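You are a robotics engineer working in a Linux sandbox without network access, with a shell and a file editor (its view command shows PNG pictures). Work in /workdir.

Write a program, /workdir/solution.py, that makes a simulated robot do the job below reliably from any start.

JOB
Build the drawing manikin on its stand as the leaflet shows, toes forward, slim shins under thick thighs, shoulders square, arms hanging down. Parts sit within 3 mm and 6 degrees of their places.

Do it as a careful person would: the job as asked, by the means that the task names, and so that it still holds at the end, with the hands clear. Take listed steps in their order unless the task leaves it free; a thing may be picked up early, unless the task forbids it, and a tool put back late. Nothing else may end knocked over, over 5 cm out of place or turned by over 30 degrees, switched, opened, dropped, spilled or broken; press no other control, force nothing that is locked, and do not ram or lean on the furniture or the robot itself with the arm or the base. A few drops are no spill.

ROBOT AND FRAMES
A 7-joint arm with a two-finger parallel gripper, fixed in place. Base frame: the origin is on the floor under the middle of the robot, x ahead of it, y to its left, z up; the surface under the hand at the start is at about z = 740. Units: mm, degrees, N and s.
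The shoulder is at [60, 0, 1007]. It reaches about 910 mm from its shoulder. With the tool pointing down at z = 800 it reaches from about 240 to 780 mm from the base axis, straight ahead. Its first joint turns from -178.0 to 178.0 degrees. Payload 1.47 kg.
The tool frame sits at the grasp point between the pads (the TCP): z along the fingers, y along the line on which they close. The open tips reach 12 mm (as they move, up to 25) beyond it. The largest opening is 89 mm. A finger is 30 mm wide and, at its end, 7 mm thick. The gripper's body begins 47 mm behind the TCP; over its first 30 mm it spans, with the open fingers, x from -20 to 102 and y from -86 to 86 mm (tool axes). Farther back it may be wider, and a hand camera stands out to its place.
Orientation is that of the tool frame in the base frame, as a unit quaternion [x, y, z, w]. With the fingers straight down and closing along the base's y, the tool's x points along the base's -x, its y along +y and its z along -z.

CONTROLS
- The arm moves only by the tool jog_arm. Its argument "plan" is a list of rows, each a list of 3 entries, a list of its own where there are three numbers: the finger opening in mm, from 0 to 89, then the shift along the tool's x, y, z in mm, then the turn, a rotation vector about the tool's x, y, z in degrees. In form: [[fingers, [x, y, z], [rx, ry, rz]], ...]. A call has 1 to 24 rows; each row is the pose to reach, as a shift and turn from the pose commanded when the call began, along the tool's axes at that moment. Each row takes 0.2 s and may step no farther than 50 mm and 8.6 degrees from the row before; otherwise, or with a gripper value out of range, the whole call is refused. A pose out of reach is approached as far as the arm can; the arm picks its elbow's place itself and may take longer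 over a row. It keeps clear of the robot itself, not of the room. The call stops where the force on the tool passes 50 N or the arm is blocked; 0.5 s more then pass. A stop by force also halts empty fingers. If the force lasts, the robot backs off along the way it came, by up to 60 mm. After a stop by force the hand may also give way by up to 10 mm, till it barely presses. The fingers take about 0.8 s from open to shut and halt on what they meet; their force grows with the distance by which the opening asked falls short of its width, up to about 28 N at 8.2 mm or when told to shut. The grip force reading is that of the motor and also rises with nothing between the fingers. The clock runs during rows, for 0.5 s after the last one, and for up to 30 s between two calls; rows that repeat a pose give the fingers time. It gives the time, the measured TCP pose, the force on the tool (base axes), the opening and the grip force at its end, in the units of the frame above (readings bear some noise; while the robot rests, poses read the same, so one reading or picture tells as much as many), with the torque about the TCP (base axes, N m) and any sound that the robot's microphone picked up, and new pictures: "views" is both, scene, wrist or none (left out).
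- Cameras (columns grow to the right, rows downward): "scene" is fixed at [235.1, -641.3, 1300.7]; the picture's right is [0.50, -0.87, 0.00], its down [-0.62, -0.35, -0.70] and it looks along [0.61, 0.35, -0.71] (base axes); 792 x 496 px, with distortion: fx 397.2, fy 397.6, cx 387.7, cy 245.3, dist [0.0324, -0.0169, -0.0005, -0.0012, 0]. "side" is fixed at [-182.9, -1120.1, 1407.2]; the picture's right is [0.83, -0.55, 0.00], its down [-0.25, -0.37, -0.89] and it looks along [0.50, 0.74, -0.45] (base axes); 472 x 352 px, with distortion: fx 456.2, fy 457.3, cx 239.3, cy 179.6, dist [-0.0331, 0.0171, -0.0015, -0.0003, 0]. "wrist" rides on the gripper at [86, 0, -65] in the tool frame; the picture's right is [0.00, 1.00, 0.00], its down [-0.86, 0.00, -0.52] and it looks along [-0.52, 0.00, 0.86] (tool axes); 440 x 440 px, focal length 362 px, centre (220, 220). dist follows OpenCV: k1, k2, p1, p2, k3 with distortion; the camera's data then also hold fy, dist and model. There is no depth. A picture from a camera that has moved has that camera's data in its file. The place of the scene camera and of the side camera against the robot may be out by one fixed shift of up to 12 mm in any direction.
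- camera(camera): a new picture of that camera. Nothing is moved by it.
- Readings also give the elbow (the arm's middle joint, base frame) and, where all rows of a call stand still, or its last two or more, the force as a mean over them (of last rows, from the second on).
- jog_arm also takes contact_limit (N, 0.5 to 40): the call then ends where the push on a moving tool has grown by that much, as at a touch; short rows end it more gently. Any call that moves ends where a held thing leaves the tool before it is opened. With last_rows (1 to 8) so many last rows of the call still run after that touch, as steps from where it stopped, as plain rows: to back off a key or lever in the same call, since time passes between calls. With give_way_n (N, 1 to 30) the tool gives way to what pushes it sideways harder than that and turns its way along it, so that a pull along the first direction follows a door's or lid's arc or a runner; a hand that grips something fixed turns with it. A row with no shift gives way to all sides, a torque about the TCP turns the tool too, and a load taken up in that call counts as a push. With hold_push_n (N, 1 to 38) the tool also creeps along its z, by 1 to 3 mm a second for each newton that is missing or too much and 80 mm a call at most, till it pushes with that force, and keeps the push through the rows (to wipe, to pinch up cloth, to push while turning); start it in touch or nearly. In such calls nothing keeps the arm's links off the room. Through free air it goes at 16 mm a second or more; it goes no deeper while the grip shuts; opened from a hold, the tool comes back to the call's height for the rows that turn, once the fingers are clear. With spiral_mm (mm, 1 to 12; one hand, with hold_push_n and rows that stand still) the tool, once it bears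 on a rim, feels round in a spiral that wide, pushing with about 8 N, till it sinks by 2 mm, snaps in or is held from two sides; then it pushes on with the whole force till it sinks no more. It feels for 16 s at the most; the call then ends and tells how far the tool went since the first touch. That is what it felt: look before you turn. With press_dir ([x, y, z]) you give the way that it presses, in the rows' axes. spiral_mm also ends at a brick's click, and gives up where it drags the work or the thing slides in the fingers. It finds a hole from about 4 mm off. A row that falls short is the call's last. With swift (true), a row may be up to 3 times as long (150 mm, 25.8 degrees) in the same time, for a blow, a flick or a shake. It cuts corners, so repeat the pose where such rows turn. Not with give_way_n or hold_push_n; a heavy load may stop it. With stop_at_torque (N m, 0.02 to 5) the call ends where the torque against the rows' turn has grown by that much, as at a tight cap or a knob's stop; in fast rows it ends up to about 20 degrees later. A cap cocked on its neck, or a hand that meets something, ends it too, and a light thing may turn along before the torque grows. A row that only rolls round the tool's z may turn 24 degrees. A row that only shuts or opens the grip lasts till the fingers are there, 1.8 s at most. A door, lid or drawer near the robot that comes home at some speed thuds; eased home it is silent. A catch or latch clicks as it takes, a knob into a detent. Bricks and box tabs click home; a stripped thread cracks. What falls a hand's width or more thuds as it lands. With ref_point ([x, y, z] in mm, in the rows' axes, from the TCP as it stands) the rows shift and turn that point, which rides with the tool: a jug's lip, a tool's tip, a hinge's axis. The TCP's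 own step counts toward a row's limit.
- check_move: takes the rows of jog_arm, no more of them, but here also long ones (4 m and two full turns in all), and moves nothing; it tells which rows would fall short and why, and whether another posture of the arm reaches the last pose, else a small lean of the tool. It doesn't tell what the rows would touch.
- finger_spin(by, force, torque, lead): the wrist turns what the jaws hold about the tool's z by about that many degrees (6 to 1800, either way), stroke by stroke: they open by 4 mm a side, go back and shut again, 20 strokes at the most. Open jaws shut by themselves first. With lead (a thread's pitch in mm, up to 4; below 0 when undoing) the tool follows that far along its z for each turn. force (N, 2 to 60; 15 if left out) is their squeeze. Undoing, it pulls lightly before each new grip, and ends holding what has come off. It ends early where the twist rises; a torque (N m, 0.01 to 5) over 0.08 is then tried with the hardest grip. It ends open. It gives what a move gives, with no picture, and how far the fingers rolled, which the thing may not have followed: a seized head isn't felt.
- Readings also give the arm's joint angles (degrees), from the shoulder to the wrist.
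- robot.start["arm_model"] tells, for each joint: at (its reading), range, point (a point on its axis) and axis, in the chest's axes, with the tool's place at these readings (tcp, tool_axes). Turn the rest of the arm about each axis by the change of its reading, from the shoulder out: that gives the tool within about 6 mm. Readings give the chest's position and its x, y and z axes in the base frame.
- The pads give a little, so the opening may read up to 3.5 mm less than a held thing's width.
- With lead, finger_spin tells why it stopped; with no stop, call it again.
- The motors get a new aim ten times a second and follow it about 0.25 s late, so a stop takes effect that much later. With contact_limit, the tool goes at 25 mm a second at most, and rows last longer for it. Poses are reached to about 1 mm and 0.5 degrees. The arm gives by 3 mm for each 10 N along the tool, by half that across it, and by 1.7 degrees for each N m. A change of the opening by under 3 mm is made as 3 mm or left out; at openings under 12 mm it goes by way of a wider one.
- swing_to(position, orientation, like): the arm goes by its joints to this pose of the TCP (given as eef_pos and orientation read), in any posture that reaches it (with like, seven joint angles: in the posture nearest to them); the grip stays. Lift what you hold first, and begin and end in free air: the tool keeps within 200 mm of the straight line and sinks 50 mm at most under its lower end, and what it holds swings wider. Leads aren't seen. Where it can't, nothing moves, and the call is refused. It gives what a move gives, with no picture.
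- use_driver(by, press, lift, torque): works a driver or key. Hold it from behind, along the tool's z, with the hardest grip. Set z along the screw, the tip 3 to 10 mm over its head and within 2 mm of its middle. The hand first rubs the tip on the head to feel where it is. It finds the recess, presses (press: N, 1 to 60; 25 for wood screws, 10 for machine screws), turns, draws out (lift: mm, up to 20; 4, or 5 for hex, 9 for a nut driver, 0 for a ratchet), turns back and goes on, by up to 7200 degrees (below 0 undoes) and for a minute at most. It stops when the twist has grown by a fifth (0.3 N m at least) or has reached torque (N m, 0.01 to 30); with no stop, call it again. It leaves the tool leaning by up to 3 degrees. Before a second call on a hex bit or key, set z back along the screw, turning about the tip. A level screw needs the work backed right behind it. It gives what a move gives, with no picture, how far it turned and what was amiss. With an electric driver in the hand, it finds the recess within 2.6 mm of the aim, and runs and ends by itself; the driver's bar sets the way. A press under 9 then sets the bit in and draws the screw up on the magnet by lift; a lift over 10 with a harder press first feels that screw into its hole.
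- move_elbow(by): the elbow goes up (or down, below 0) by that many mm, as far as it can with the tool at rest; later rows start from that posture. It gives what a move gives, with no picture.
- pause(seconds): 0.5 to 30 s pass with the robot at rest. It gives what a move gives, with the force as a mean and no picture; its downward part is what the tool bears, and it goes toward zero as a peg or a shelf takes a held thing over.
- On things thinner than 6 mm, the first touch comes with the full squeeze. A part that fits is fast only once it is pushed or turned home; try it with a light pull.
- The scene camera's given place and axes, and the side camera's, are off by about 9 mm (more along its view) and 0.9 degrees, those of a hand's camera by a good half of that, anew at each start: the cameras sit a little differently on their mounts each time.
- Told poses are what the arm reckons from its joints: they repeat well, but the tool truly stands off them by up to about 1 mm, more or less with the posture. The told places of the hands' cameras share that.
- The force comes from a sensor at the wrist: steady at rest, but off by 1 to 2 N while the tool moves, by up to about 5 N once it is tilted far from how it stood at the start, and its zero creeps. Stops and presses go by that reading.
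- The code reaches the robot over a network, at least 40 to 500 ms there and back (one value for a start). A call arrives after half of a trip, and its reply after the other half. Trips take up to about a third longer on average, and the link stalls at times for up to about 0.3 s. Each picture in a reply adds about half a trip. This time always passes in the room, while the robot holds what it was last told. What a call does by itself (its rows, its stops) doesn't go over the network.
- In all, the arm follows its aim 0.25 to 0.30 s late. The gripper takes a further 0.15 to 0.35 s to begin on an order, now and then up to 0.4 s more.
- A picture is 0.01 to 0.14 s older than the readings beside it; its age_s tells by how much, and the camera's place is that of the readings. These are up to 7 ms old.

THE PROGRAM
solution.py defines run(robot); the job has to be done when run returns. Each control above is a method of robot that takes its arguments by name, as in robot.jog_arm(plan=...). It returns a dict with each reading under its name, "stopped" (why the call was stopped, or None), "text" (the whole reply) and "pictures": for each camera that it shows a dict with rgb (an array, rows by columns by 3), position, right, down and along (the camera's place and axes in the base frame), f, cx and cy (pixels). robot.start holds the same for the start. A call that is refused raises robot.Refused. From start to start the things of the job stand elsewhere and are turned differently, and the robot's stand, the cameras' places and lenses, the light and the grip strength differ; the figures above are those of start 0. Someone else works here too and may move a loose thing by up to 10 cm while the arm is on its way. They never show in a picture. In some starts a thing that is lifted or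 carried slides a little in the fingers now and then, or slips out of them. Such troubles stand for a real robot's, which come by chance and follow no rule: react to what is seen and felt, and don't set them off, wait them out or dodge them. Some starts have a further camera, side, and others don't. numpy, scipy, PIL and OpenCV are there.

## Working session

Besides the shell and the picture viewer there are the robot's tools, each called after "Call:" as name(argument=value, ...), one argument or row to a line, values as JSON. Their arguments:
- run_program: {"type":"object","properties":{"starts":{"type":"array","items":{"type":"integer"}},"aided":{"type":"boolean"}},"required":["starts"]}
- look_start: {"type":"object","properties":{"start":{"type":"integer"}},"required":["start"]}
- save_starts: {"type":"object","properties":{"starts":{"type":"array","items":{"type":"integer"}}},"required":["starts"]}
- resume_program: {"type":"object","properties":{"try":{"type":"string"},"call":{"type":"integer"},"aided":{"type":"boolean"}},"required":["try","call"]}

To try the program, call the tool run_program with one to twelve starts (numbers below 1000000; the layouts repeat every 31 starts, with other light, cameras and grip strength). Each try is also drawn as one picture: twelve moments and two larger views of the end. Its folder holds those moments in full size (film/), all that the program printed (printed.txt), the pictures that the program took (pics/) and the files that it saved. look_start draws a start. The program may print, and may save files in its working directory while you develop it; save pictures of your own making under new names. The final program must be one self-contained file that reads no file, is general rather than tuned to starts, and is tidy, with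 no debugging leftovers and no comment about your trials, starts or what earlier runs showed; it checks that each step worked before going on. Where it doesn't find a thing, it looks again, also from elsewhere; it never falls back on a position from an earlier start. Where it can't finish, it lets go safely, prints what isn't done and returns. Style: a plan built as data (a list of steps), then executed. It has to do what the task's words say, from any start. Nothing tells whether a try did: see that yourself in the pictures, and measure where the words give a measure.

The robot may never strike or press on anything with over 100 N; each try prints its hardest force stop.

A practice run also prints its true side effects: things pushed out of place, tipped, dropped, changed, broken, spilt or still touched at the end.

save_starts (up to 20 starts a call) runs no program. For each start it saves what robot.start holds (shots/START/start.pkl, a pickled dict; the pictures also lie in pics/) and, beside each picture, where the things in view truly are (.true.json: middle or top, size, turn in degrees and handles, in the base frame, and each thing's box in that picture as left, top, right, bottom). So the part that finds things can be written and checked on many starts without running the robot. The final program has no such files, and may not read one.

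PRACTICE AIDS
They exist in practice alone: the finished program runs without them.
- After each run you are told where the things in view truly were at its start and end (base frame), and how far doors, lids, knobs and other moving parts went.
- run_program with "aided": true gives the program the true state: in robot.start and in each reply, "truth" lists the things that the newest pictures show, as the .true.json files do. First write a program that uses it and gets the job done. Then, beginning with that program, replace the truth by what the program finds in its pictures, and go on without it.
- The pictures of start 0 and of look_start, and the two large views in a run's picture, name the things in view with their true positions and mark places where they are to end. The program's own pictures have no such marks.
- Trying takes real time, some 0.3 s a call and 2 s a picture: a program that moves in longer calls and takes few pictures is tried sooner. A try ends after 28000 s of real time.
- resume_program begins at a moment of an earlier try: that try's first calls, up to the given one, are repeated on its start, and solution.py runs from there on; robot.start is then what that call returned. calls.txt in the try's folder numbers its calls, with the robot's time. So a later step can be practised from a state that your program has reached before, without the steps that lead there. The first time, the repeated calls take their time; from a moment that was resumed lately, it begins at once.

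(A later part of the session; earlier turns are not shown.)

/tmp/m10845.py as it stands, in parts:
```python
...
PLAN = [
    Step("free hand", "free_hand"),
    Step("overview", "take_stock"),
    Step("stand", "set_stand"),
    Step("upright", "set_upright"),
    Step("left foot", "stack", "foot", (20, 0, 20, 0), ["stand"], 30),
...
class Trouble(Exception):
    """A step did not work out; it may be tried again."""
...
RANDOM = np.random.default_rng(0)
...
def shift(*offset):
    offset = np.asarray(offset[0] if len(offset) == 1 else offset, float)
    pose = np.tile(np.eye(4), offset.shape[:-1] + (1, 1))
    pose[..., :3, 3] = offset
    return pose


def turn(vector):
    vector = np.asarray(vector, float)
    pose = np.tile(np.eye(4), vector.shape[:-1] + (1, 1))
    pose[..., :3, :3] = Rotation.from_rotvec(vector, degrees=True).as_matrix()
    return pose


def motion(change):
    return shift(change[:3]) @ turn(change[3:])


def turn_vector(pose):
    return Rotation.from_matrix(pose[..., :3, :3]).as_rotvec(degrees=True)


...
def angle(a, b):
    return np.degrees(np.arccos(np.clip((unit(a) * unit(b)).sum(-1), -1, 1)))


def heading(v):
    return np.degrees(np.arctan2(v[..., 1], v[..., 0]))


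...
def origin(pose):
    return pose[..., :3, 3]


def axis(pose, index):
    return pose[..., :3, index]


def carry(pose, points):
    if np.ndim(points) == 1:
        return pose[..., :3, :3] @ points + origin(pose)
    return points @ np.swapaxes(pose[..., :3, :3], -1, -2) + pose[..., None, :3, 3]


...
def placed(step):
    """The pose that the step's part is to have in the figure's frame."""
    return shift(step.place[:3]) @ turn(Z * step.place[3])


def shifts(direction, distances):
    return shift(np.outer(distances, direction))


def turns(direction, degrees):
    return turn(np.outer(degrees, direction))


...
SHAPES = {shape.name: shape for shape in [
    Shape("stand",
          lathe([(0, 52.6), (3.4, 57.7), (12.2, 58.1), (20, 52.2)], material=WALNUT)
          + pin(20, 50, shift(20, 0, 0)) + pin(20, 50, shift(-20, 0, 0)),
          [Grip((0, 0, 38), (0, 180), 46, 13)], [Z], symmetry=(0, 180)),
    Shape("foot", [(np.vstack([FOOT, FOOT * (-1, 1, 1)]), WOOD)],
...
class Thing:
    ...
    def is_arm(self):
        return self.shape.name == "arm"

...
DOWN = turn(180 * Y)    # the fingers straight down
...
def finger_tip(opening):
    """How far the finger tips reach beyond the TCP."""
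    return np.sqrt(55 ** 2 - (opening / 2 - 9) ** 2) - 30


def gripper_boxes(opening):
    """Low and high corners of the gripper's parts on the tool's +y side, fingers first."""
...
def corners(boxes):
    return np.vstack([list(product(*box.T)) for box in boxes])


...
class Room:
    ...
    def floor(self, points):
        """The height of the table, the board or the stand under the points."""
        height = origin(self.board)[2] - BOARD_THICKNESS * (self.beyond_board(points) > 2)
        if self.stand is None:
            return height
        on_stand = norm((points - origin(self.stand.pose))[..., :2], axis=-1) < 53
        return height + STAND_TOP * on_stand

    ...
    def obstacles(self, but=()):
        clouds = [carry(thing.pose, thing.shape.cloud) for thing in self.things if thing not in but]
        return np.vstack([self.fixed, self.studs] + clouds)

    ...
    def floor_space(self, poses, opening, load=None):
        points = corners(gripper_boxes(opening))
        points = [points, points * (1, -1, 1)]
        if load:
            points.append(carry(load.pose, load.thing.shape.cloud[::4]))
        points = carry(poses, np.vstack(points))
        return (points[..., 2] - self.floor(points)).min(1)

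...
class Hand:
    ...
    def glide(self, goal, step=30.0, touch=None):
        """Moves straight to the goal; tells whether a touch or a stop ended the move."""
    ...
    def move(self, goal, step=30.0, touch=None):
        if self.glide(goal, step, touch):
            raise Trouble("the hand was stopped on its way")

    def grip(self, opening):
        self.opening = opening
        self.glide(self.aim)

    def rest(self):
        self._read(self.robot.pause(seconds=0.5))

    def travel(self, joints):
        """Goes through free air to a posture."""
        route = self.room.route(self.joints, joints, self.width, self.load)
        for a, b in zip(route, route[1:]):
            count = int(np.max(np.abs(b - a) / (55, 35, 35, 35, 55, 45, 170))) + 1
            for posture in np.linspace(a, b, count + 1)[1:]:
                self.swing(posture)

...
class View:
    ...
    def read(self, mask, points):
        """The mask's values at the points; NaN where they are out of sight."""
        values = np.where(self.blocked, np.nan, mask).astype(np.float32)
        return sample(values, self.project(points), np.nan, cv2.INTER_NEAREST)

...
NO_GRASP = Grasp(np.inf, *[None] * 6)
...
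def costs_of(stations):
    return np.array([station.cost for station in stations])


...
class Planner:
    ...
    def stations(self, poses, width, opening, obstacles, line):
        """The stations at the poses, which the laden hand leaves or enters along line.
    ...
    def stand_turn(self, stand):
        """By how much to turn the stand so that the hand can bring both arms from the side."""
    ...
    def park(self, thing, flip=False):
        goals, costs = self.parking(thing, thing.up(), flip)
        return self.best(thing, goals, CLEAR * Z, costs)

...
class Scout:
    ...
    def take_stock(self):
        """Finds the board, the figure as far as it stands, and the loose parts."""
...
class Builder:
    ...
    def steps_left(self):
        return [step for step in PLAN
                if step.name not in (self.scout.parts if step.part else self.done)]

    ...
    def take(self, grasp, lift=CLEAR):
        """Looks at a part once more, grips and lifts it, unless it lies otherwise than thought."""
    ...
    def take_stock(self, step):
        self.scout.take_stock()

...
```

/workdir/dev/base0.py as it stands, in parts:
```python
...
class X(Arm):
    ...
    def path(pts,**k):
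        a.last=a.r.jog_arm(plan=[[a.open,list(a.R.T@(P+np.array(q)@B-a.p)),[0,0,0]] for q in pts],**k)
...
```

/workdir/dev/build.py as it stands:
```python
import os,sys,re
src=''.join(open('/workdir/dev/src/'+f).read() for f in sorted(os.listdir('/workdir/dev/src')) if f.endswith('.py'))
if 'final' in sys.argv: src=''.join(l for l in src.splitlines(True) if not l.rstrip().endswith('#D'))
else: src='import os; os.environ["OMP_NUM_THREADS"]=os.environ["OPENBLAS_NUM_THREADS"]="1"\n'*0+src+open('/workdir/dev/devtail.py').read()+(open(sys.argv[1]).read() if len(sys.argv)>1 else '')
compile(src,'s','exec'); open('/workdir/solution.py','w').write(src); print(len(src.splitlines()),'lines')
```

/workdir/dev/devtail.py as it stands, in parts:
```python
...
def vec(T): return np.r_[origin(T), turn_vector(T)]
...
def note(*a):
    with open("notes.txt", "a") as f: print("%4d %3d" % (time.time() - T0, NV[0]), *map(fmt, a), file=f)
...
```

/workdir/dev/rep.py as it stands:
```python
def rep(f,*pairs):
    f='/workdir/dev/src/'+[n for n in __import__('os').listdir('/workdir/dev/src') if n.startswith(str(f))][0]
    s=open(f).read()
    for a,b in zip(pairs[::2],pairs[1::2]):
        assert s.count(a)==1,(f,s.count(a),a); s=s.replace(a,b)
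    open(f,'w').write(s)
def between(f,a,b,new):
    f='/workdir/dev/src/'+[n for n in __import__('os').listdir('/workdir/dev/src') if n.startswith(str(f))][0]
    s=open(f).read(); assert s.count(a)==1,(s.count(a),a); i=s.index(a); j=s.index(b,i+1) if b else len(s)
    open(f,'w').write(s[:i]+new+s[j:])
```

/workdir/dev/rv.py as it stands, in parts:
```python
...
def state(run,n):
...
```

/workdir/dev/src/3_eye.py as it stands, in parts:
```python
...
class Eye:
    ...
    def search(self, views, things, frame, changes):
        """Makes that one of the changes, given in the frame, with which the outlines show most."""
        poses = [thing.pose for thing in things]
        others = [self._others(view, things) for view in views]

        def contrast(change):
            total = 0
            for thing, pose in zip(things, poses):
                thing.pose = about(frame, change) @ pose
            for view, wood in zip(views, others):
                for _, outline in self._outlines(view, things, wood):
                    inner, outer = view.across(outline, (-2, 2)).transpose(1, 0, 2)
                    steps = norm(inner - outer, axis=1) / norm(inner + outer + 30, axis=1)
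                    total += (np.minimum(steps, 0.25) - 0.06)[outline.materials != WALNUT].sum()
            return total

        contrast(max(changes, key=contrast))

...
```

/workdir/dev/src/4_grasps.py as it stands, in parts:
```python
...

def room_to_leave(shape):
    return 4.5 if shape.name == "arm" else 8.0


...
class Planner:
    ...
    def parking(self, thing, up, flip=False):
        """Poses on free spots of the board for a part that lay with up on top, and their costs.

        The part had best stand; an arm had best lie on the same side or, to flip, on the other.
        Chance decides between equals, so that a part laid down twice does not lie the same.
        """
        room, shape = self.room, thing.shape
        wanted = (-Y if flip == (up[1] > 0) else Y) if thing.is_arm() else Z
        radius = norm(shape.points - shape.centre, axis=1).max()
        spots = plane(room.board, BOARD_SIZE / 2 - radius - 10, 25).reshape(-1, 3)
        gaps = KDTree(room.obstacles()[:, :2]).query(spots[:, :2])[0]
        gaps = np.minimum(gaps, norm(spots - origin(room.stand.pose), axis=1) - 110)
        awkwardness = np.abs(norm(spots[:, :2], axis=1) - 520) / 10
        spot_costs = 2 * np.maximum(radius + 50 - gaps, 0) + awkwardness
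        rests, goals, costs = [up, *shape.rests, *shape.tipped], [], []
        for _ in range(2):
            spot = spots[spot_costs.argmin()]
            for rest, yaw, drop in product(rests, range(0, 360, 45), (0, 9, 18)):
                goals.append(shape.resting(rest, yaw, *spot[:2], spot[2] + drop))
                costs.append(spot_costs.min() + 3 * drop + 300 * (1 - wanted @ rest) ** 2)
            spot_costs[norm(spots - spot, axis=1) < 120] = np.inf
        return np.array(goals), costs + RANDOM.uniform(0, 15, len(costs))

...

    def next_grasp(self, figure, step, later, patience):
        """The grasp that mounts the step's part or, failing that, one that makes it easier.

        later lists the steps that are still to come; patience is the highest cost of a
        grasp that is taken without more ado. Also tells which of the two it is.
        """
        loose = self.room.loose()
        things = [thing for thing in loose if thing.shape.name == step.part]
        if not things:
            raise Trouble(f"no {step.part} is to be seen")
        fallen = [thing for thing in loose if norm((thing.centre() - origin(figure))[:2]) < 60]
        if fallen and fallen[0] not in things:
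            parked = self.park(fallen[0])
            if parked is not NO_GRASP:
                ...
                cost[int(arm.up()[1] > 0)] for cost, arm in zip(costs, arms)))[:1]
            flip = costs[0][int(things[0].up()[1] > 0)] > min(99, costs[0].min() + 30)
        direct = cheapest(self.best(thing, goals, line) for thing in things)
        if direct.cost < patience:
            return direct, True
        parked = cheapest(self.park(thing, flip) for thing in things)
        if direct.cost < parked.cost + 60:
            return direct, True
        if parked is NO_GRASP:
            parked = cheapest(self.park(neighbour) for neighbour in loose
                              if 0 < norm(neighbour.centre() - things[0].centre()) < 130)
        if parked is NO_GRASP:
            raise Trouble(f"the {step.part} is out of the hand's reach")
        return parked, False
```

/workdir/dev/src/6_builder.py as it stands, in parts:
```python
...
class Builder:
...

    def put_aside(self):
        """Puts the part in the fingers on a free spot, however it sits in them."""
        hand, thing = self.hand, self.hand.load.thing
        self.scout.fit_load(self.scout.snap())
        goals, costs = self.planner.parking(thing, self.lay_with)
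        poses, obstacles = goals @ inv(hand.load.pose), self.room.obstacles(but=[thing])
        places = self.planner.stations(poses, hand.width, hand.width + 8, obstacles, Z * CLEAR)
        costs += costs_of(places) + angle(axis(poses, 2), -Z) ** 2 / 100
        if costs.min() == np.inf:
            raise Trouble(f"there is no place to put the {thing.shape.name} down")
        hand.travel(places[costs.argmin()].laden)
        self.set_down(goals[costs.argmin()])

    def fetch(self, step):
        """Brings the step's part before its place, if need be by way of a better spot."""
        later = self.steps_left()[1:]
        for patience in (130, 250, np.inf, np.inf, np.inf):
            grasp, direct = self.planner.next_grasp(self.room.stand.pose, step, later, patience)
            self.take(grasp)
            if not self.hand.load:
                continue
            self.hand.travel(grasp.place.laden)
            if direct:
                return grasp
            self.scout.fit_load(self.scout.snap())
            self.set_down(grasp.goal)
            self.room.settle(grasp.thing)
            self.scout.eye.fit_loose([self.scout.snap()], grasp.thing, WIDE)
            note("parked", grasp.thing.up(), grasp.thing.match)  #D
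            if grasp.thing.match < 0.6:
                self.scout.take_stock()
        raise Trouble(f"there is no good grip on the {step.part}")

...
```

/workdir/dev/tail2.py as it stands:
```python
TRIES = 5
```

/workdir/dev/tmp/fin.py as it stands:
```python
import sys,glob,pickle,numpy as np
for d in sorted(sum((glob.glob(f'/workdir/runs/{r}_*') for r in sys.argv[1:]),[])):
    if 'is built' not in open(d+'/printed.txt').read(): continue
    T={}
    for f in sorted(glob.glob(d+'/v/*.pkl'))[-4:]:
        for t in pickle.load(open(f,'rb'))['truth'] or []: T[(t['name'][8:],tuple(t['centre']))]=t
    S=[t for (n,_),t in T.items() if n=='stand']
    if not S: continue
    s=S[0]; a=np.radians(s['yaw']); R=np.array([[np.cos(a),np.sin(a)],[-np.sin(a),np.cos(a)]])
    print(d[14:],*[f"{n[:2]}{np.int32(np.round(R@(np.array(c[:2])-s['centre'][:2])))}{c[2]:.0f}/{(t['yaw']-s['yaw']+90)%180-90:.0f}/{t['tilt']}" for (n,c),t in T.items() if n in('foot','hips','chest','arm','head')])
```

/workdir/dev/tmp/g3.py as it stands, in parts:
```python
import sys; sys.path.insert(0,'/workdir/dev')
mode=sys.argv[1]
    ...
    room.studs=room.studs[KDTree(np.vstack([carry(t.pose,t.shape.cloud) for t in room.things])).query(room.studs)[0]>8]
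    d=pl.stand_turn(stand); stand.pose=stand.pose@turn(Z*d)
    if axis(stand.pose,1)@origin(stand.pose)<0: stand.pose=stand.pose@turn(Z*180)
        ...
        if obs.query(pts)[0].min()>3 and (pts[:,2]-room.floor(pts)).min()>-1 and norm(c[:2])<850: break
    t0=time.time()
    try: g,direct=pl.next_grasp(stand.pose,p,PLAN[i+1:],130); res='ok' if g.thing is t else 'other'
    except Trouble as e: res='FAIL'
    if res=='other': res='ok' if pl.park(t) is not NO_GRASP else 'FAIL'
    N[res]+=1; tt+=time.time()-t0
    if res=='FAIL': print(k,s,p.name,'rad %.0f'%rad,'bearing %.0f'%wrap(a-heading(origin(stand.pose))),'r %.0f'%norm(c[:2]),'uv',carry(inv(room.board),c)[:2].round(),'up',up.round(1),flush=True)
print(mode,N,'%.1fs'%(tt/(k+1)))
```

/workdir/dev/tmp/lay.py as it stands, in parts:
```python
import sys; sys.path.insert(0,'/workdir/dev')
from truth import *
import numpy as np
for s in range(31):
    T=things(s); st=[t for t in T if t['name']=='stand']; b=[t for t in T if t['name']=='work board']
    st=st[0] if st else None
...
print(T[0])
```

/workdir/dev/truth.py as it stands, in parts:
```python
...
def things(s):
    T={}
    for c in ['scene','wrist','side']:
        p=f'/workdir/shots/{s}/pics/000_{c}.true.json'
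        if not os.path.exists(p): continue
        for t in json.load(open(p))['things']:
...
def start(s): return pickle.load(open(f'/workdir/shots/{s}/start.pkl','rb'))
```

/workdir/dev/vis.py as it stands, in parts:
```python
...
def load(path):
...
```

```bash
cd /workdir/dev; cat > tmp/e1.py <<'E'
import sys; sys.path.insert(0,'/workdir/dev')
from rep import *
rep(3,'''        """Makes that one of the changes, given in the frame, with which the outlines show most."""
''','''        """Makes that one of the changes, given in the frame, with which the outlines show most.

        Where the views hardly tell, the smaller turn wins.
        """
''','''            total = 0
            for thing, pose in zip(things, poses):''','''            total = -min(0.03 * norm(turn_vector(change)), 1.5)
            for thing, pose in zip(things, poses):''')
rep(4,'''        The part had best stand; an arm had best lie on the same side or, to flip, on the other.
        Chance decides between equals, so that a part laid down twice does not lie the same.
''','''        The part had best stand; an arm had best lie with its pin down, on the same side or,
        to flip, on the other. Chance decides between equals, so that a part laid down twice
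        does not lie the same.
''',
'''        awkwardness = np.abs(norm(spots[:, :2], axis=1) - 520) / 10
        spot_costs = 2 * np.maximum(radius + 50 - gaps, 0) + awkwardness
''','''        spot_costs = 2 * np.maximum(radius + 50 - gaps, 0) + awkwardness(spots)
''',
'''                costs.append(spot_costs.min() + 3 * drop + 300 * (1 - wanted @ rest) ** 2)
''','''                costs.append(spot_costs.min() + 3 * drop + 300 * (1 - wanted @ rest) ** 2
                             + 150 * thing.is_arm() * max(-rest[0], 0))
''',
'''def room_to_leave(shape):''','''def awkwardness(points):
    """A cost for places that are near the robot or far from it."""
    return np.abs(norm(points[..., :2], axis=-1) - 520) / 10


def room_to_leave(shape):''',
'''    def next_grasp(self, figure, step, later, patience):''','''    def nudge(self, thing):
        """Two stations between which the shut fingers push a part to where it has more room."""
        room, centre, cloud = self.room, thing.centre(), carry(thing.pose, thing.shape.cloud)
        others, options = room.obstacles(but=[thing]), []
        tools = turns(Z, range(0, 360, 30))[:, None] @ DOWN @ turns(Y, (0, 20, -20, 45, -45))
        tools = tools.reshape(-1, 4, 4) @ shift(-finger_tip(0) * Z)
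        for way in carry(turns(Z, range(0, 360, 30)), X):
            gaps = KDTree(others).query(cloud + np.multiply.outer((0, 12, 25, 45), [way]))[0].min(1)
            end = centre + 45 * way
            if gaps.min() < min(gaps[0], 6) - 2 or room.floor(end) > room.floor(centre):
                continue
            in_line = cloud[np.abs((cloud - centre) @ np.cross(way, Z)) < 15]
            poses = shift(centre + way * (((in_line - centre) @ way).min() - 18)) @ tools
            poses = shifts(Z, 3.5 - room.floor_space(poses, 0)) @ poses
            starts = self.stations(poses, 0, 0, np.vstack([others, cloud]), Z)
            stops = self.stations(shift(55 * way) @ poses, 0, 0, others, Z)
            costs = (costs_of(starts) + costs_of(stops) + angle(axis(poses, 2), -Z) ** 2 / 100
                     + 2 * awkwardness(end) - min(gaps[-1], 40) + RANDOM.uniform(0, 15))
            options += [(cost, start, stop) for cost, start, stop in zip(costs, starts, stops)
                        if cost < np.inf and np.abs(start.laden - stop.laden).max() < 45]
        if not options:
            raise Trouble(f"the {thing.shape.name} is out of the hand's reach")
        return min(options, key=lambda option: option[0])[1:]

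    def next_grasp(self, figure, step, later, patience):''',
'''        grasp that is taken without more ado. Also tells which of the two it is.
''','''        grasp that is taken without more ado. Also tells which of the two it is. Where there
        is neither, the grasp names the part but has no way to hold it.
''',
'''        if parked is NO_GRASP:
            raise Trouble(f"the {step.part} is out of the hand's reach")
        return parked, False
''','''        return parked._replace(thing=parked.thing or things[0]), False
''')
rep(6,'''            self.take(grasp)
            if not self.hand.load:
                continue
''','''            if grasp.way:
                self.take(grasp)
            else:
                self.nudge(grasp.thing)
            if not self.hand.load:
                continue
''','''    def put_aside(self):''','''    def nudge(self, thing):
        """Pushes a part that the fingers can't get round a little way, and looks for it anew."""
        hand, (start, stop) = self.hand, self.planner.nudge(thing)
        hand.grip(0)
        hand.travel(start.empty)
        self.way_out = origin(hand.pose - start.pose)
        note("nudge", thing.shape.name, vec(start.pose), vec(stop.pose))  #D
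        hand.move(start.pose, step=6, touch=5)
        hand.glide(stop.pose, step=3, touch=5)
        hand.glide(shift(self.way_out) @ hand.aim, step=8)
        self.way_out = 0 * Z
        self.scout.take_stock()

    def put_aside(self):''')
E
python tmp/e1.py; awk 'length>100 && !/#D$/ {print FILENAME":"FNR": "length": "$0}' src/*.py
python - <<'E'
s=open('tmp/g3.py').read()
s=s.replace("""    except Trouble as e: res='FAIL'
""","""    except Trouble as e: res='FAIL'
    if res=='ok' and not g.way: res='FAIL'
""").replace("""    N[res]+=1;""","""    if res=='FAIL':
        print(k,s,p.name,'rad %.0f'%rad,'r %.0f'%norm(c[:2]),'uv',carry(inv(room.board),c)[:2].round(),end=' ')
        for it in range(3):
            t1=time.time()
            try: a_,b_=pl.nudge(t)
            except Trouble: print('no nudge',end=' '); break
            w=origin(b_.pose-a_.pose); t.pose=shift(w*45/55)@t.pose; t.pose=shift(Z*(room.floor(t.centre())-carry(t.pose,t.shape.points)[:,2].min()))@t.pose
            print('nudge %.0f %.0f slant %.0f %.0fs'%(a_.cost,b_.cost,angle(axis(a_.pose,2),-Z),time.time()-t1),end=' ')
            if pl.park(t) is not NO_GRASP: res='nudged'; break
        print(res,flush=True)
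    N[res]+=1;""").replace("    if res=='FAIL': print(k,s,p.name,'rad %.0f'%rad,'bearing","    if 0: print(k,s,p.name,'rad %.0f'%rad,'bearing")
s=s.replace("    t0=time.time()\n    try: g","    if len(sys.argv)>6 and str(k) not in sys.argv[6:]: continue\n    t0=time.time()\n    try: g")
s=s.replace("d=pl.stand_turn(stand);","d=pl.stand_turn(stand) if len(sys.argv)<7 or str(k) in sys.argv[6:] else 0;")
open('tmp/g3.py','w').write(s)
E
cat > tmp/g1.py <<'E'
import sys; sys.path.insert(0,'/workdir/dev')
from bench import *
b,v=state('037_13',121); r=b.room; pl=b.planner
t=[t for t in r.things if t.shape.name=='waist ball'][0]
t0=time.time(); a,c=pl.nudge(t); print(time.time()-t0,a.cost,c.cost,vec(a.pose),axis(a.pose,2),vec(c.pose),t.centre())
t.pose=shift(origin(c.pose-a.pose)*45/55)@t.pose; print(pl.park(t).cost)
E
export OMP_NUM_THREADS=1; python tmp/g1.py;  (timeout 500 python tmp/g3.py old 1 60 70 130 22 23 46 > /tmp/o1 2>&1 &  timeout 500 python tmp/g3.py old 3 100 72 100 > /tmp/o2 2>&1; wait); cat /tmp/o1 /tmp/o2
```

```text
3.1892542839050293 25.509238558414093 8.57319500520339 [506.52 490.1  800.26   0.   135.     0.  ] [ 0.71  0.   -0.71] [506.52 545.1  800.26   0.   135.     0.  ] [523.67 523.57 759.04]
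37.701056378143925
22 18 right arm rad 100 r 500 uv [-63.   9.] nudge 24 12 slant 45 6s nudge 24 24 slant 20 8s nudge 24 24 slant 45 5s FAIL
23 17 left shin rad 78 r 488 uv [50. -2.] nudge 24 24 slant 0 2s nudged
46 13 left foot rad 80 r 733 uv [-66.  90.] nudge 25 4 slant 20 5s nudged
old Counter({'nudged': 2, 'FAIL': 1}) 1.1s
0 25 right foot rad 84 r 397 uv [-202. -132.] nudge 26 4 slant 0 5s nudged
1 21 chest rad 94 r 750 uv [ 29. 147.] nudge 24 24 slant 20 2s nudge 24 10 slant 45 4s no nudge FAIL
5 1 chest rad 96 r 781 uv [157. 124.] no nudge FAIL
8 22 left thigh rad 85 r 463 uv [ 19. -36.] nudge 24 4 slant 45 4s nudged
30 24 hips rad 95 r 480 uv [ 28. -30.] nudge 24 4 slant 45 5s nudged
37 22 left shin rad 77 r 401 uv [  79. -116.] nudge 26 4 slant 0 5s nudged
48 16 left shin rad 75 r 463 uv [ -55. -102.] nudge 24 4 slant 20 5s nudged
51 15 left foot rad 83 r 637 uv [83. 43.] nudge 26 7 slant 0 3s nudged
```

```bash
cd /workdir/dev; cat > tmp/e1.py <<'E'
import sys; sys.path.insert(0,'/workdir/dev')
from rep import *
rep(4,'''            starts = self.stations(poses, 0, 0, np.vstack([others, cloud]), Z)
            stops = self.stations(shift(55 * way) @ poses, 0, 0, others, Z)
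''','''            too_high = carry(poses, corners(gripper_boxes(0)[:1]))[..., 2].min(1) > centre[2] + 2
            starts = self.stations(poses, 0, 0, np.vstack([others, cloud]), 30 * Z)
            stops = self.stations(shift(55 * way) @ poses, 0, 0, others, 30 * Z)
''','''            options += [(cost, start, stop) for''','''            costs[too_high] = np.inf
            options += [(cost, start, stop) for''')
E
python tmp/e1.py; export OMP_NUM_THREADS=1; python tmp/g1.py;  (timeout 500 python tmp/g3.py old 1 60 70 130 22 23 46 > /tmp/o1 2>&1 &  timeout 500 python tmp/g3.py old 3 100 72 100 0 1 5 8 30 37 48 51 77 > /tmp/o2 2>&1; wait); cat /tmp/o1 /tmp/o2; cat resume.py tmp/cont.py
```

```text
3.252082347869873 12.508756922548947 10.333209075238445 [477.5  506.82 780.26 166.3   -0.    68.88] [ 0.71 -0.   -0.71] [525.14 534.32 780.26 166.3   -0.    68.88] [523.67 523.57 759.04]
59.514874267540385
22 18 right arm rad 100 r 500 uv [-63.   9.] nudge 23 9 slant 45 5s nudged
23 17 left shin rad 78 r 488 uv [50. -2.] nudge 21 12 slant 20 2s nudged
46 13 left foot rad 80 r 733 uv [-66.  90.] nudge 21 9 slant 20 4s nudged
old Counter({'nudged': 3}) 0.6s
0 25 right foot rad 84 r 397 uv [-202. -132.] nudge 18 9 slant 0 5s nudged
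1 21 chest rad 94 r 750 uv [ 29. 147.] nudge 18 9 slant 20 2s nudge 9 10 slant 45 3s no nudge FAIL
5 1 chest rad 96 r 781 uv [157. 124.] no nudge FAIL
8 22 left thigh rad 85 r 463 uv [ 19. -36.] nudge 24 9 slant 20 4s nudged
30 24 hips rad 95 r 480 uv [ 28. -30.] nudge 9 9 slant 45 5s nudged
37 22 left shin rad 77 r 401 uv [  79. -116.] nudge 17 9 slant 45 5s nudged
48 16 left shin rad 75 r 463 uv [ -55. -102.] nudge 12 9 slant 45 5s nudged
51 15 left foot rad 83 r 637 uv [83. 43.] no nudge FAIL
77 26 right shin rad 81 r 482 uv [-45.  43.] nudge 9 11 slant 0 2s nudged
old Counter({'nudged': 6, 'FAIL': 3}) 0.8s
# usage: python resume.py RUN VIEW body.py  -> builds solution.py that restores the state logged at VIEW; prints the call number
import sys,glob,pickle,base64,zlib,os,subprocess
run,n=sys.argv[1],int(sys.argv[2]); d=glob.glob(f'/workdir/runs/{run.replace("_","_start")}')[0]
st=pickle.load(open(d+'/start.pkl','rb')); D=pickle.load(open(d+'/v/%03d.pkl'%n,'rb'))
import numpy as np
st={k:v for k,v in st.items() if k not in('truth','text')}; st['pictures']={'wrist':dict(st['pictures']['wrist'],rgb=np.zeros((440,440,3),np.uint8))}
D.pop('pic'); D.pop('truth')
blob=base64.b64encode(zlib.compress(pickle.dumps((st,D)))).decode()
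tail=f'''
import base64, zlib
def restore(robot):
    st, D = pickle.loads(zlib.decompress(base64.b64decode("{blob}")))
    robot.start = st
    b = Builder(robot); r, h, s = b.room, b.hand, b.scout; e = s.eye; begin(b)
    r.set_board(D['board']); r.studs = D['studs']; e.error, e.white, e.vividness = D['error'], D['white'], D['vividness']; P = {{}}
    h.aim = None; h.rest(); h.opening = D.get('opening', min(h.width, 89))
    if D.get('aim') is not None: h.aim = D['aim']
    for name, pose, home, step, held in D['things']:
        t = Thing(SHAPES[name], pose); t.home = home; r.things.append(t)
        if step: P[step] = t
        if held: h.load = Load(t, inv(h.pose) @ t.pose); h.gripped = D['gripped']; h.opening = 0
    s.parts = {{p.name: P[p.name] for p in PLAN if p.name in P}}; r.stand = P.get('stand'); s.sweeps, s.calibrated = 1, True; b.done = {{"free hand", "overview", "stand"}}
    return b
'''+open(sys.argv[3]).read()
open('/tmp/tail.py','w').write(tail); subprocess.run([sys.executable,'/workdir/dev/build.py','/tmp/tail.py'])
cams=[l.split()[0] for l in open(d+'/calls.txt') if l.strip().endswith('camera')]
print('try',os.path.basename(d),'call',cams[n-1])
_run = run
TRIES = 2
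def run(robot):
    global Builder
    b = restore(robot); Builder = lambda robot: b
    _run(robot)
```

```bash
cd /workdir/dev; cat > tmp/e1.py <<'E'
import sys; sys.path.insert(0,'/workdir/dev')
from rep import *
rep(6,'''        later = self.steps_left()[1:]
        for patience in (130, 250, np.inf, np.inf, np.inf):
            grasp, direct = self.planner.next_grasp(self.room.stand.pose, step, later, patience)
''','''        for patience in (130, 250, np.inf, np.inf, np.inf):
            first, *later = self.steps_left()
            if first != step:
                raise Trouble("the figure is not as it was left")
            grasp, direct = self.planner.next_grasp(self.room.stand.pose, step, later, patience)
''')
E
python tmp/e1.py; sed -i 's/b.done = {{"free hand", "overview", "stand"}}/b.done = {{"free hand", "overview", "stand", "upright"}}/' resume.py; python resume.py 037_13 107 tmp/cont.py
```

```text
2096 lines
try 037_start13 call 511
```

Call:
resume_program(
  try="037_start13",
  call=511,
  aided=true,
)

```text
start 13: the program ran to its end; ended at 1321 s after 288 calls; force stops 0; side effects: none; picture: runs/038_start13/film.png
truly, at the start (base frame, mm): manikin stand middle [528.0, 444.0, 774.0], turned -45.0 degrees; manikin foot middle [300.0, 612.0, 757.0], turned -152.0 degrees; manikin shin middle [417.0, 356.0, 791.0], turned 6.0 degrees; manikin thigh middle [517.0, 315.0, 795.0], turned 158.0 degrees; manikin foot middle [413.0, 519.0, 757.0], turned -145.0 degrees; manikin shin middle [595.0, 511.0, 791.0], turned 90.0 degrees; manikin thigh middle [575.0, 352.0, 795.0], turned 169.0 degrees; manikin hips middle [233.0, 512.0, 783.0], turned -5.0 degrees; manikin waist ball middle [271.0, 416.0, 759.0],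 turned 173.0 degrees; manikin chest middle [643.0, 398.0, 787.0], turned -62.0 degrees; manikin head middle [520.0, 179.0, 775.0], turned 166.0 degrees; manikin arm middle [226.0, 689.0, 757.0], turned 135.0 degrees; manikin arm middle [769.0, 138.0, 757.0], turned -45.0 degrees
truly, at the end (base frame, mm): manikin stand middle [528.0, 444.0, 774.0], turned -89.0 degrees; manikin foot middle [516.0, 424.0, 777.0], turned -90.0 degrees; manikin shin middle [528.0, 464.0, 827.0], turned 87.0 degrees; manikin thigh middle [528.0, 424.0, 901.0], turned -27.0 degrees; manikin foot middle [516.0, 464.0, 777.0], turned -90.0 degrees; manikin shin middle [528.0, 424.0, 827.0], turned -57.0 degrees; manikin thigh middle [527.0, 464.0, 901.0], turned 165.0 degrees; manikin hips middle [528.0, 444.0, 967.0], turned 91.0 degrees; manikin waist ball middle [528.0, 444.0, 977.0], turned -16.0 degrees; manikin chest middle [528.0, 444.0, 1025.0], turned -89.0 degrees; manikin head middle [528.0, 444.0, 1075.0], turned 134.0 degrees; manikin arm middle [526.0, 476.0, 975.0], turned 89.0 degrees; manikin arm middle [527.0, 412.0, 975.0], turned -88.0 degrees; manikin work board middle [496.0, 412.0, 750.0], turned -45.0 degrees; manikin leaflet middle [758.0, 611.0, 873.0], turned -53.0 degrees
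The manikin is built.
```

```bash
cd /workdir/runs; grep -vE "filled|final|ease" 038_start13/notes.txt | cut -c1-170 | head -30; cd ../dev; python tmp/fin.py 037 038; for s in 21 2 104 18; do grep -B7 -E "TROUBLE.*(badly|missed)" ../runs/037_start$s/notes.txt | cut -c1-170; echo; done
```

```text
1005   0 STEP waist ball
1033   0 nudge waist ball [477.68 506.67 780.26 166.3   -0.    68.88] [525.31 534.17 780.26 166.3   -0.    68.88]
1146  14 patch 308 arm [227.58 698.97 759.09] [0.29 0.96 0.03] 1.05 1.00
1149  14 patch 308 arm [778.39 141.2  758.76] [ 0.14 -0.99  0.03] 1.04 1.00
1151  14 patch 278 chest [642.73 399.12 781.78] [ 0. -0.  1.] 1.06 1.00
1152  14 patch 115 waist ball [557.63 543.61 759.04] [-0. -0.  1.] 1.07 1.00
1153  14 patch 68 head [519.67 179.48 778.63] [ 0. -0.  1.] 1.00 1.00
1153  14 stock [-1.26  2.37  2.2  -0.32  0.69 -0.3 ] [496.14 412.95 749.  ] [527.52 444.68 749.     0.     0.   -88.85] () (stand left foot right foot left shin right shi
1187  15 take waist ball 65.93 16.50 [ -1.99   0.53  31.57 168.77 -22.22  45.22] [ 0.19 -0.32  0.  ] 1.00 124.00
1196  15 width 30.70 [-0.26 -0.25  0.32]
1211  16 load waist ball [-0.29  0.15  0.14 -0.04  0.14 -0.28] 1.00 0.68 139.00
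1215  17 load waist ball [-0.36  0.11  0.19 -0.06  0.02 -0.72] 0.98 0.68 146.00
1219  18 load waist ball [-0.51  0.1   0.23 -0.03  0.21 -0.75] 1.00 0.63 94.00
1220  18 sight 3 ((hips [-0.41  0.31 -0.    0.01  0.02  0.4 ] 0.98 216.00))
1220  18 pins [ 0.29  0.39 34.  ] 0.00
1230  18 peck [0. 0.] [-0.18 -0.04 -6.48]
1254  18 seat 4 [ 0.1  -1.12 -0.78 -0.18 -0.01  0.02]
1254  18 seated [ 0.1  -1.12 -0.78 -0.18 -0.01  0.02]
1262  19 after waist ball [ 0.89 -0.26  0.08  0.06  0.07 -0.  ] (0.95 0.09) 0.00 0.00
1262  19 STEP chest
1276  20 take chest 57.91 40 [   0.     -2.12   51.91 -119.27 -119.27  -15.7 ] [0.32 0.   0.  ] 1.00 270.00
1286  20 width 61.00 [-0.19  0.47  0.29]
1302  21 load chest [-0.11  0.08  0.21  0.51  0.79 -0.46] 0.78 0.68 147.00
1307  22 load chest [-0.07  0.03  0.16  0.67  0.79 -0.79] 0.80 0.65 153.00
1311  23 load chest [-0.09 -0.    0.19  0.76  0.8  -0.9 ] 0.78 0.52 116.00
1312  23 sight 3 ((hips [-0.12 -0.19  0.27 -0.1   0.41  0.33] 1.00 163.00))
1312  23 pins [-0.06 -0.37 14.27] 0.00
1325  23 peck [0. 0.] [ 0.49 -0.4  -6.02]
1335  23 seat 4 [-0.6   0.51 -0.54  0.29  0.3   0.17]
1341  24 load chest [ 0.03 -0.01 -0.05  0.65  0.21 -0.71] 0.75 0.68 101.00
037_start1 fo[20 12]777/1/0 fo[-20  11]777/0/0 hi[-1  0]967/0/0 ch[-1  0]1025/1/0 he[-1  0]1075/46/0 ar[32 -1]975/0/1 ar[-33  -1]975/0/2
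037_start10 fo[-20  12]777/-1/0 fo[20 12]777/0/0 hi[ 0 -1]967/0/0 ch[-1  0]1025/1/0 he[-1  0]1075/-15/0 ar[31  0]975/1/0 ar[-32  -1]975/0/1
037_start100 fo[ 20 -12]777/1/0 fo[-20 -11]777/1/0 hi[-1  1]967/1/0 ch[0 1]1025/1/0 he[0 1]1075/12/0 ar[-32   1]975/1/1 ar[32  2]975/2/1
037_start101 fo[-20  11]777/1/0 fo[20 13]777/0/0 hi[-1  1]967/1/0 ch[-1  1]1025/1/0 he[-1  1]1075/28/0 ar[31  1]975/1/1 ar[-33   0]975/2/1
037_start102 fo[ 19 -12]777/0/0 fo[-20 -12]777/2/0 hi[0 0]967/0/0 ch[0 0]1025/0/0 he[0 0]1075/-51/0 ar[-32   0]975/-1/1 ar[32  0]975/0/1
037_start103 fo[-20  12]777/0/0 fo[20 12]777/1/0 hi[0 0]967/0/0 ch[0 0]1025/1/0 he[0 0]1075/-24/0 ar[32  0]975/-1/1 ar[-32   0]975/0/1
037_start104 fo[-20 -12]777/1/0 fo[ 20 -12]777/0/0 hi[0 0]967/1/0 ch[0 0]1025/1/0 he[0 0]1075/81/0 ar[33  0]975/1/1 ar[-31  -1]975/1/1
037_start18 fo[-20 -11]777/-1/0 fo[ 20 -11]777/0/0 hi[0 0]967/0/0 ch[0 0]1025/0/0 he[0 0]1075/32/0 ar[33  0]975/0/2 ar[-31   0]975/0/1
037_start2 fo[20 13]777/-1/0 fo[-21  12]777/1/0 hi[0 1]967/0/0 ch[0 1]1025/0/0 he[0 1]1075/-8/0 ar[31  0]975/1/1 ar[-33   0]975/0/1
037_start21 fo[ 20 -12]777/0/0 fo[-20 -11]777/-2/0 hi[0 1]967/0/0 ch[0 0]1025/0/0 he[0 0]1075/53/0 ar[-31   1]975/0/0 ar[32  0]975/0/1
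037_start7 fo[20 12]777/0/0 fo[-20  12]777/-1/0 hi[0 0]967/-1/0 ch[0 0]1025/0/0 he[0 0]1075/-53/0 ar[32 -1]975/0/2 ar[-32   0]975/-1/1
038_start13 fo[ 20 -12]777/-1/0 fo[-20 -12]777/-1/0 hi[0 0]967/0/0 ch[0 0]1025/0/0 he[0 0]1075/43/0 ar[-32  -1]975/-2/3 ar[32 -2]975/1/2
2048 109 take arm 75.61 36.25 [  0.   -23.24  73.   -69.28 -69.28 -69.28] [0.31 0.8  0.2 ] 1.00 191.00
2058 109 width 16.00 [0.13 0.34 0.75]
2089 110 slid
2090 110 load arm [-0.   -0.5   0.01 -2.79  0.   -0.09] 0.99 0.65 211.00
2105 111 load arm [ 0.02 -0.69 -0.22 -3.77  0.21 -0.12] 1.00 0.58 212.00
2112 112 load arm [ 0.06 -0.65 -0.21 -3.72  0.22 -0.13] 1.00 0.58 213.00
2113 112 sight 3 ((chest [ 1.13  0.19 -0.47 -0.38 -0.21  0.76] 0.91 145.00))
2113 112 TROUBLE the arm sits badly in the fingers

 585  34 STEP right foot
 597  35 take foot 37.89 7.50 [  -0.      9.     28.89 -127.28  127.28    0.  ] [ 0.62 -0.17  0.  ] 1.00 93.00
 604  35 width 19.60 [0.13 0.61 0.31]
 627  36 load foot [ 3.3  -0.16 -0.27  0.53  0.32 -0.07] 0.88 0.67 90.00
 634  37 load foot [ 5.44 -0.05 -0.24  0.54 -0.05 -0.45] 0.96 0.67 83.00
 639  38 load foot [ 5.52 -0.18 -0.31  0.4  -0.   -0.01] 0.86 0.67 89.00
 639  38 sight 3 ((stand [ 0.  0.  0. -0. -0. -0.] 0.99 1050.00))
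 639  38 TROUBLE the foot sits badly in the fingers

 296  14 stock [ 2.07  0.24 -6.51  0.21 -0.1   0.08] [397.33 290.79 749.  ] [254.93 273.91 749.    -0.    -0.    58.01] () (stand)
 296  14 STEP stand
 306  14 turn 0
 306  14 STEP upright
 306  14 STEP left foot
 340  15 take foot 38.05 7.50 [  -0.      9.     28.89 -127.28  127.28    0.  ] [-0.4   0.06  0.  ] 1.00 90.00
 347  15 width 0.00 [ 0.47 -0.53 -0.49]
 348  15 TROUBLE the fingers missed the foot

1284  73 seat 4 [ 0.45  0.07 -0.65  0.06 -0.12  0.29]
1292  74 load hips [-0.64 -0.2   0.62  0.18 -0.01 -0.17] 1.00 0.72 127.00
1292  74 seated [ 0.25  0.1  -0.81  0.03 -0.02 -0.04]
1303  75 after hips [-0.04  0.25 -0.61  0.19 -0.4  -0.82] (0.66 0.93) 1.00 169.00
1303  75 STEP waist ball
1316  76 take waist ball 23.29 7.50 [ -0.    -0.    29.71 -68.88 166.3    0.  ] [-0.11 -0.36  0.  ] 1.00 123.00
1327  76 width 0.00 [0.6  0.26 0.08]
1329  76 TROUBLE the fingers missed the waist ball
```

```bash
cd /workdir/dev; cat > tmp/g4.py <<'E'
import sys; sys.path.insert(0,'/workdir/dev')
from bench import *
import re
R=collections.defaultdict(list); TT=collections.defaultdict(list)
for d in sorted(sum((glob.glob(f'/workdir/runs/{r}_*') for r in sys.argv[1:]),[])):
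    if 'is built' not in open(d+'/printed.txt').read(): continue
    F={}
    for l in open(d+'/notes.txt'):
        m=re.match(r'\s*\d+\s+\d+ final (.*?) \[(.*)\] \((.*)\) (.*)',l)
        if m: F[m[1]]=np.array((m[2]+' '+m[3]).split(),float)
    T={}
    fs=sorted(glob.glob(d+'/v/*.pkl'))[-4:]
    for f in fs:
        D=pickle.load(open(f,'rb'))
        for t in D['truth'] or []: T[(t['name'][8:],tuple(t['centre']))]=t
    s=[t for (n,_),t in T.items() if n=='stand'][0]; fig=[t for t in D['things'] if t[0]=='stand'][0][1]
    yaw=s['yaw']+180*round((heading(axis(fig,0))-s['yaw'])/180); P=shift(*s['centre'][:2],749)@turn(Z*yaw)
    for p in PLAN:
        if not p.part: continue
        S=SHAPES[p.part]; c=carry(P@placed(p),S.box[0].mean(0)); ts=[t for (n,_),t in T.items() if n==p.part]
        if not ts: continue
        t=min(ts,key=lambda t:norm(t['centre']-c)); e=(t['centre']-c)@(P@placed(p))[:3,:3]
        f=F[p.name]; est=carry(motion(f[:6]),S.box[0].mean(0))-S.box[0].mean(0)
        if norm(e)<10: R[p.part].append([*e,*est,t['tilt'],f[6],f[7],norm(e[:2])])
for k,r in R.items():
    r=np.array(r); print(k.ljust(10),len(r),'true',r[:,:3].mean(0),r[:,:3].std(0),'est',r[:,3:6].mean(0),r[:,3:6].std(0),'sd diff',(r[:,:3]-r[:,3:6]).std(0),'max tilt',r[:,6].max(),'misfit max',r[:,7:9].max(0),'true max %.1f'%r[:,9].max())
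r=np.array(R['arm']); print(r[np.argsort(-r[:,9])[:10]])
E
OMP_NUM_THREADS=1 python tmp/g4.py 036 037 038
```

```text
foot       48 true [ 0.14 -0.19  0.  ] [0.51 0.42 0.  ] est [0.02 0.18 0.72] [0.2  0.17 0.15] sd diff [0.49 0.42 0.15] max tilt 0.0 misfit max [0.95 2.66] true max 1.2
shin       48 true [0.04 0.13 0.  ] [0.35 0.37 0.  ] est [-0.04  0.07 -0.03] [0.22 0.28 0.07] sd diff [0.43 0.41 0.07] max tilt 0.0 misfit max [0.7  0.94] true max 1.0
thigh      48 true [0.03 0.18 0.  ] [0.4  0.46 0.  ] est [-0.03  0.01 -0.29] [0.29 0.28 0.11] sd diff [0.4  0.51 0.11] max tilt 0.0 misfit max [1.01 0.85] true max 1.3
hips       24 true [0.23 0.18 0.  ] [0.47 0.44 0.  ] est [-0.13  0.08 -0.44] [0.36 0.28 0.12] sd diff [0.63 0.53 0.12] max tilt 0.0 misfit max [0.92 2.42] true max 1.4
waist ball 24 true [0.33 0.16 0.  ] [0.52 0.46 0.  ] est [ 0.01  0.01 -0.44] [0.32 0.34 0.1 ] sd diff [0.63 0.57 0.1 ] max tilt 0.0 misfit max [0.93 0.3 ] true max 1.4
chest      24 true [0.14 0.06 0.  ] [0.43 0.41 0.  ] est [ 0.04  0.07 -0.49] [0.42 0.38 0.15] sd diff [0.61 0.66 0.15] max tilt 0.0 misfit max [1.13 3.04] true max 1.4
head       24 true [ 0.25  0.1  -0.5 ] [0.49 0.43 0.  ] est [-0.09 -0.21 -0.61] [0.47 0.4  0.16] sd diff [0.6  0.71 0.16] max tilt 0.0 misfit max [1.31 0.63] true max 1.4
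arm        48 true [-0.4   0.23 -0.55] [0.65 0.8  0.  ] est [-0.51  0.08 -0.66] [0.43 0.77 0.15] sd diff [0.59 0.55 0.15] max tilt 3.0 misfit max [2.35 2.36] true max 2.0
[[-0.95  1.77 -0.55 -1.07  1.2  -0.79  1.    1.56  1.31  2.01]
 [-1.78  0.74 -0.55 -1.03  0.3  -0.7   1.    1.34  0.74  1.93]
 [-1.89  0.22 -0.55 -0.32  0.46 -0.5   1.    0.79  0.64  1.9 ]
 [-0.46  1.77 -0.55 -0.9   1.59 -0.7   1.    2.04  0.57  1.83]
 [ 0.9   1.57 -0.55 -0.12  0.38 -0.63  1.    1.    1.27  1.81]
 [-0.94  1.51 -0.55 -0.41  2.   -0.48  1.    2.35  0.74  1.78]
 [-0.32 -1.56 -0.55 -0.15 -1.43 -0.63  2.    1.59  1.67  1.59]
 [-0.14  1.56 -0.55 -0.67  0.22 -0.66  1.    0.96  1.38  1.56]
 [ 0.47  1.39 -0.55 -0.62  0.33 -0.27  1.    0.9   0.62  1.47]
 [-0.27  1.44 -0.55 -0.54  2.08 -0.48  3.    1.8   2.36  1.47]]
```

```bash
cd /workdir/dev; python build.py tail2.py
```

```text
2076 lines
```

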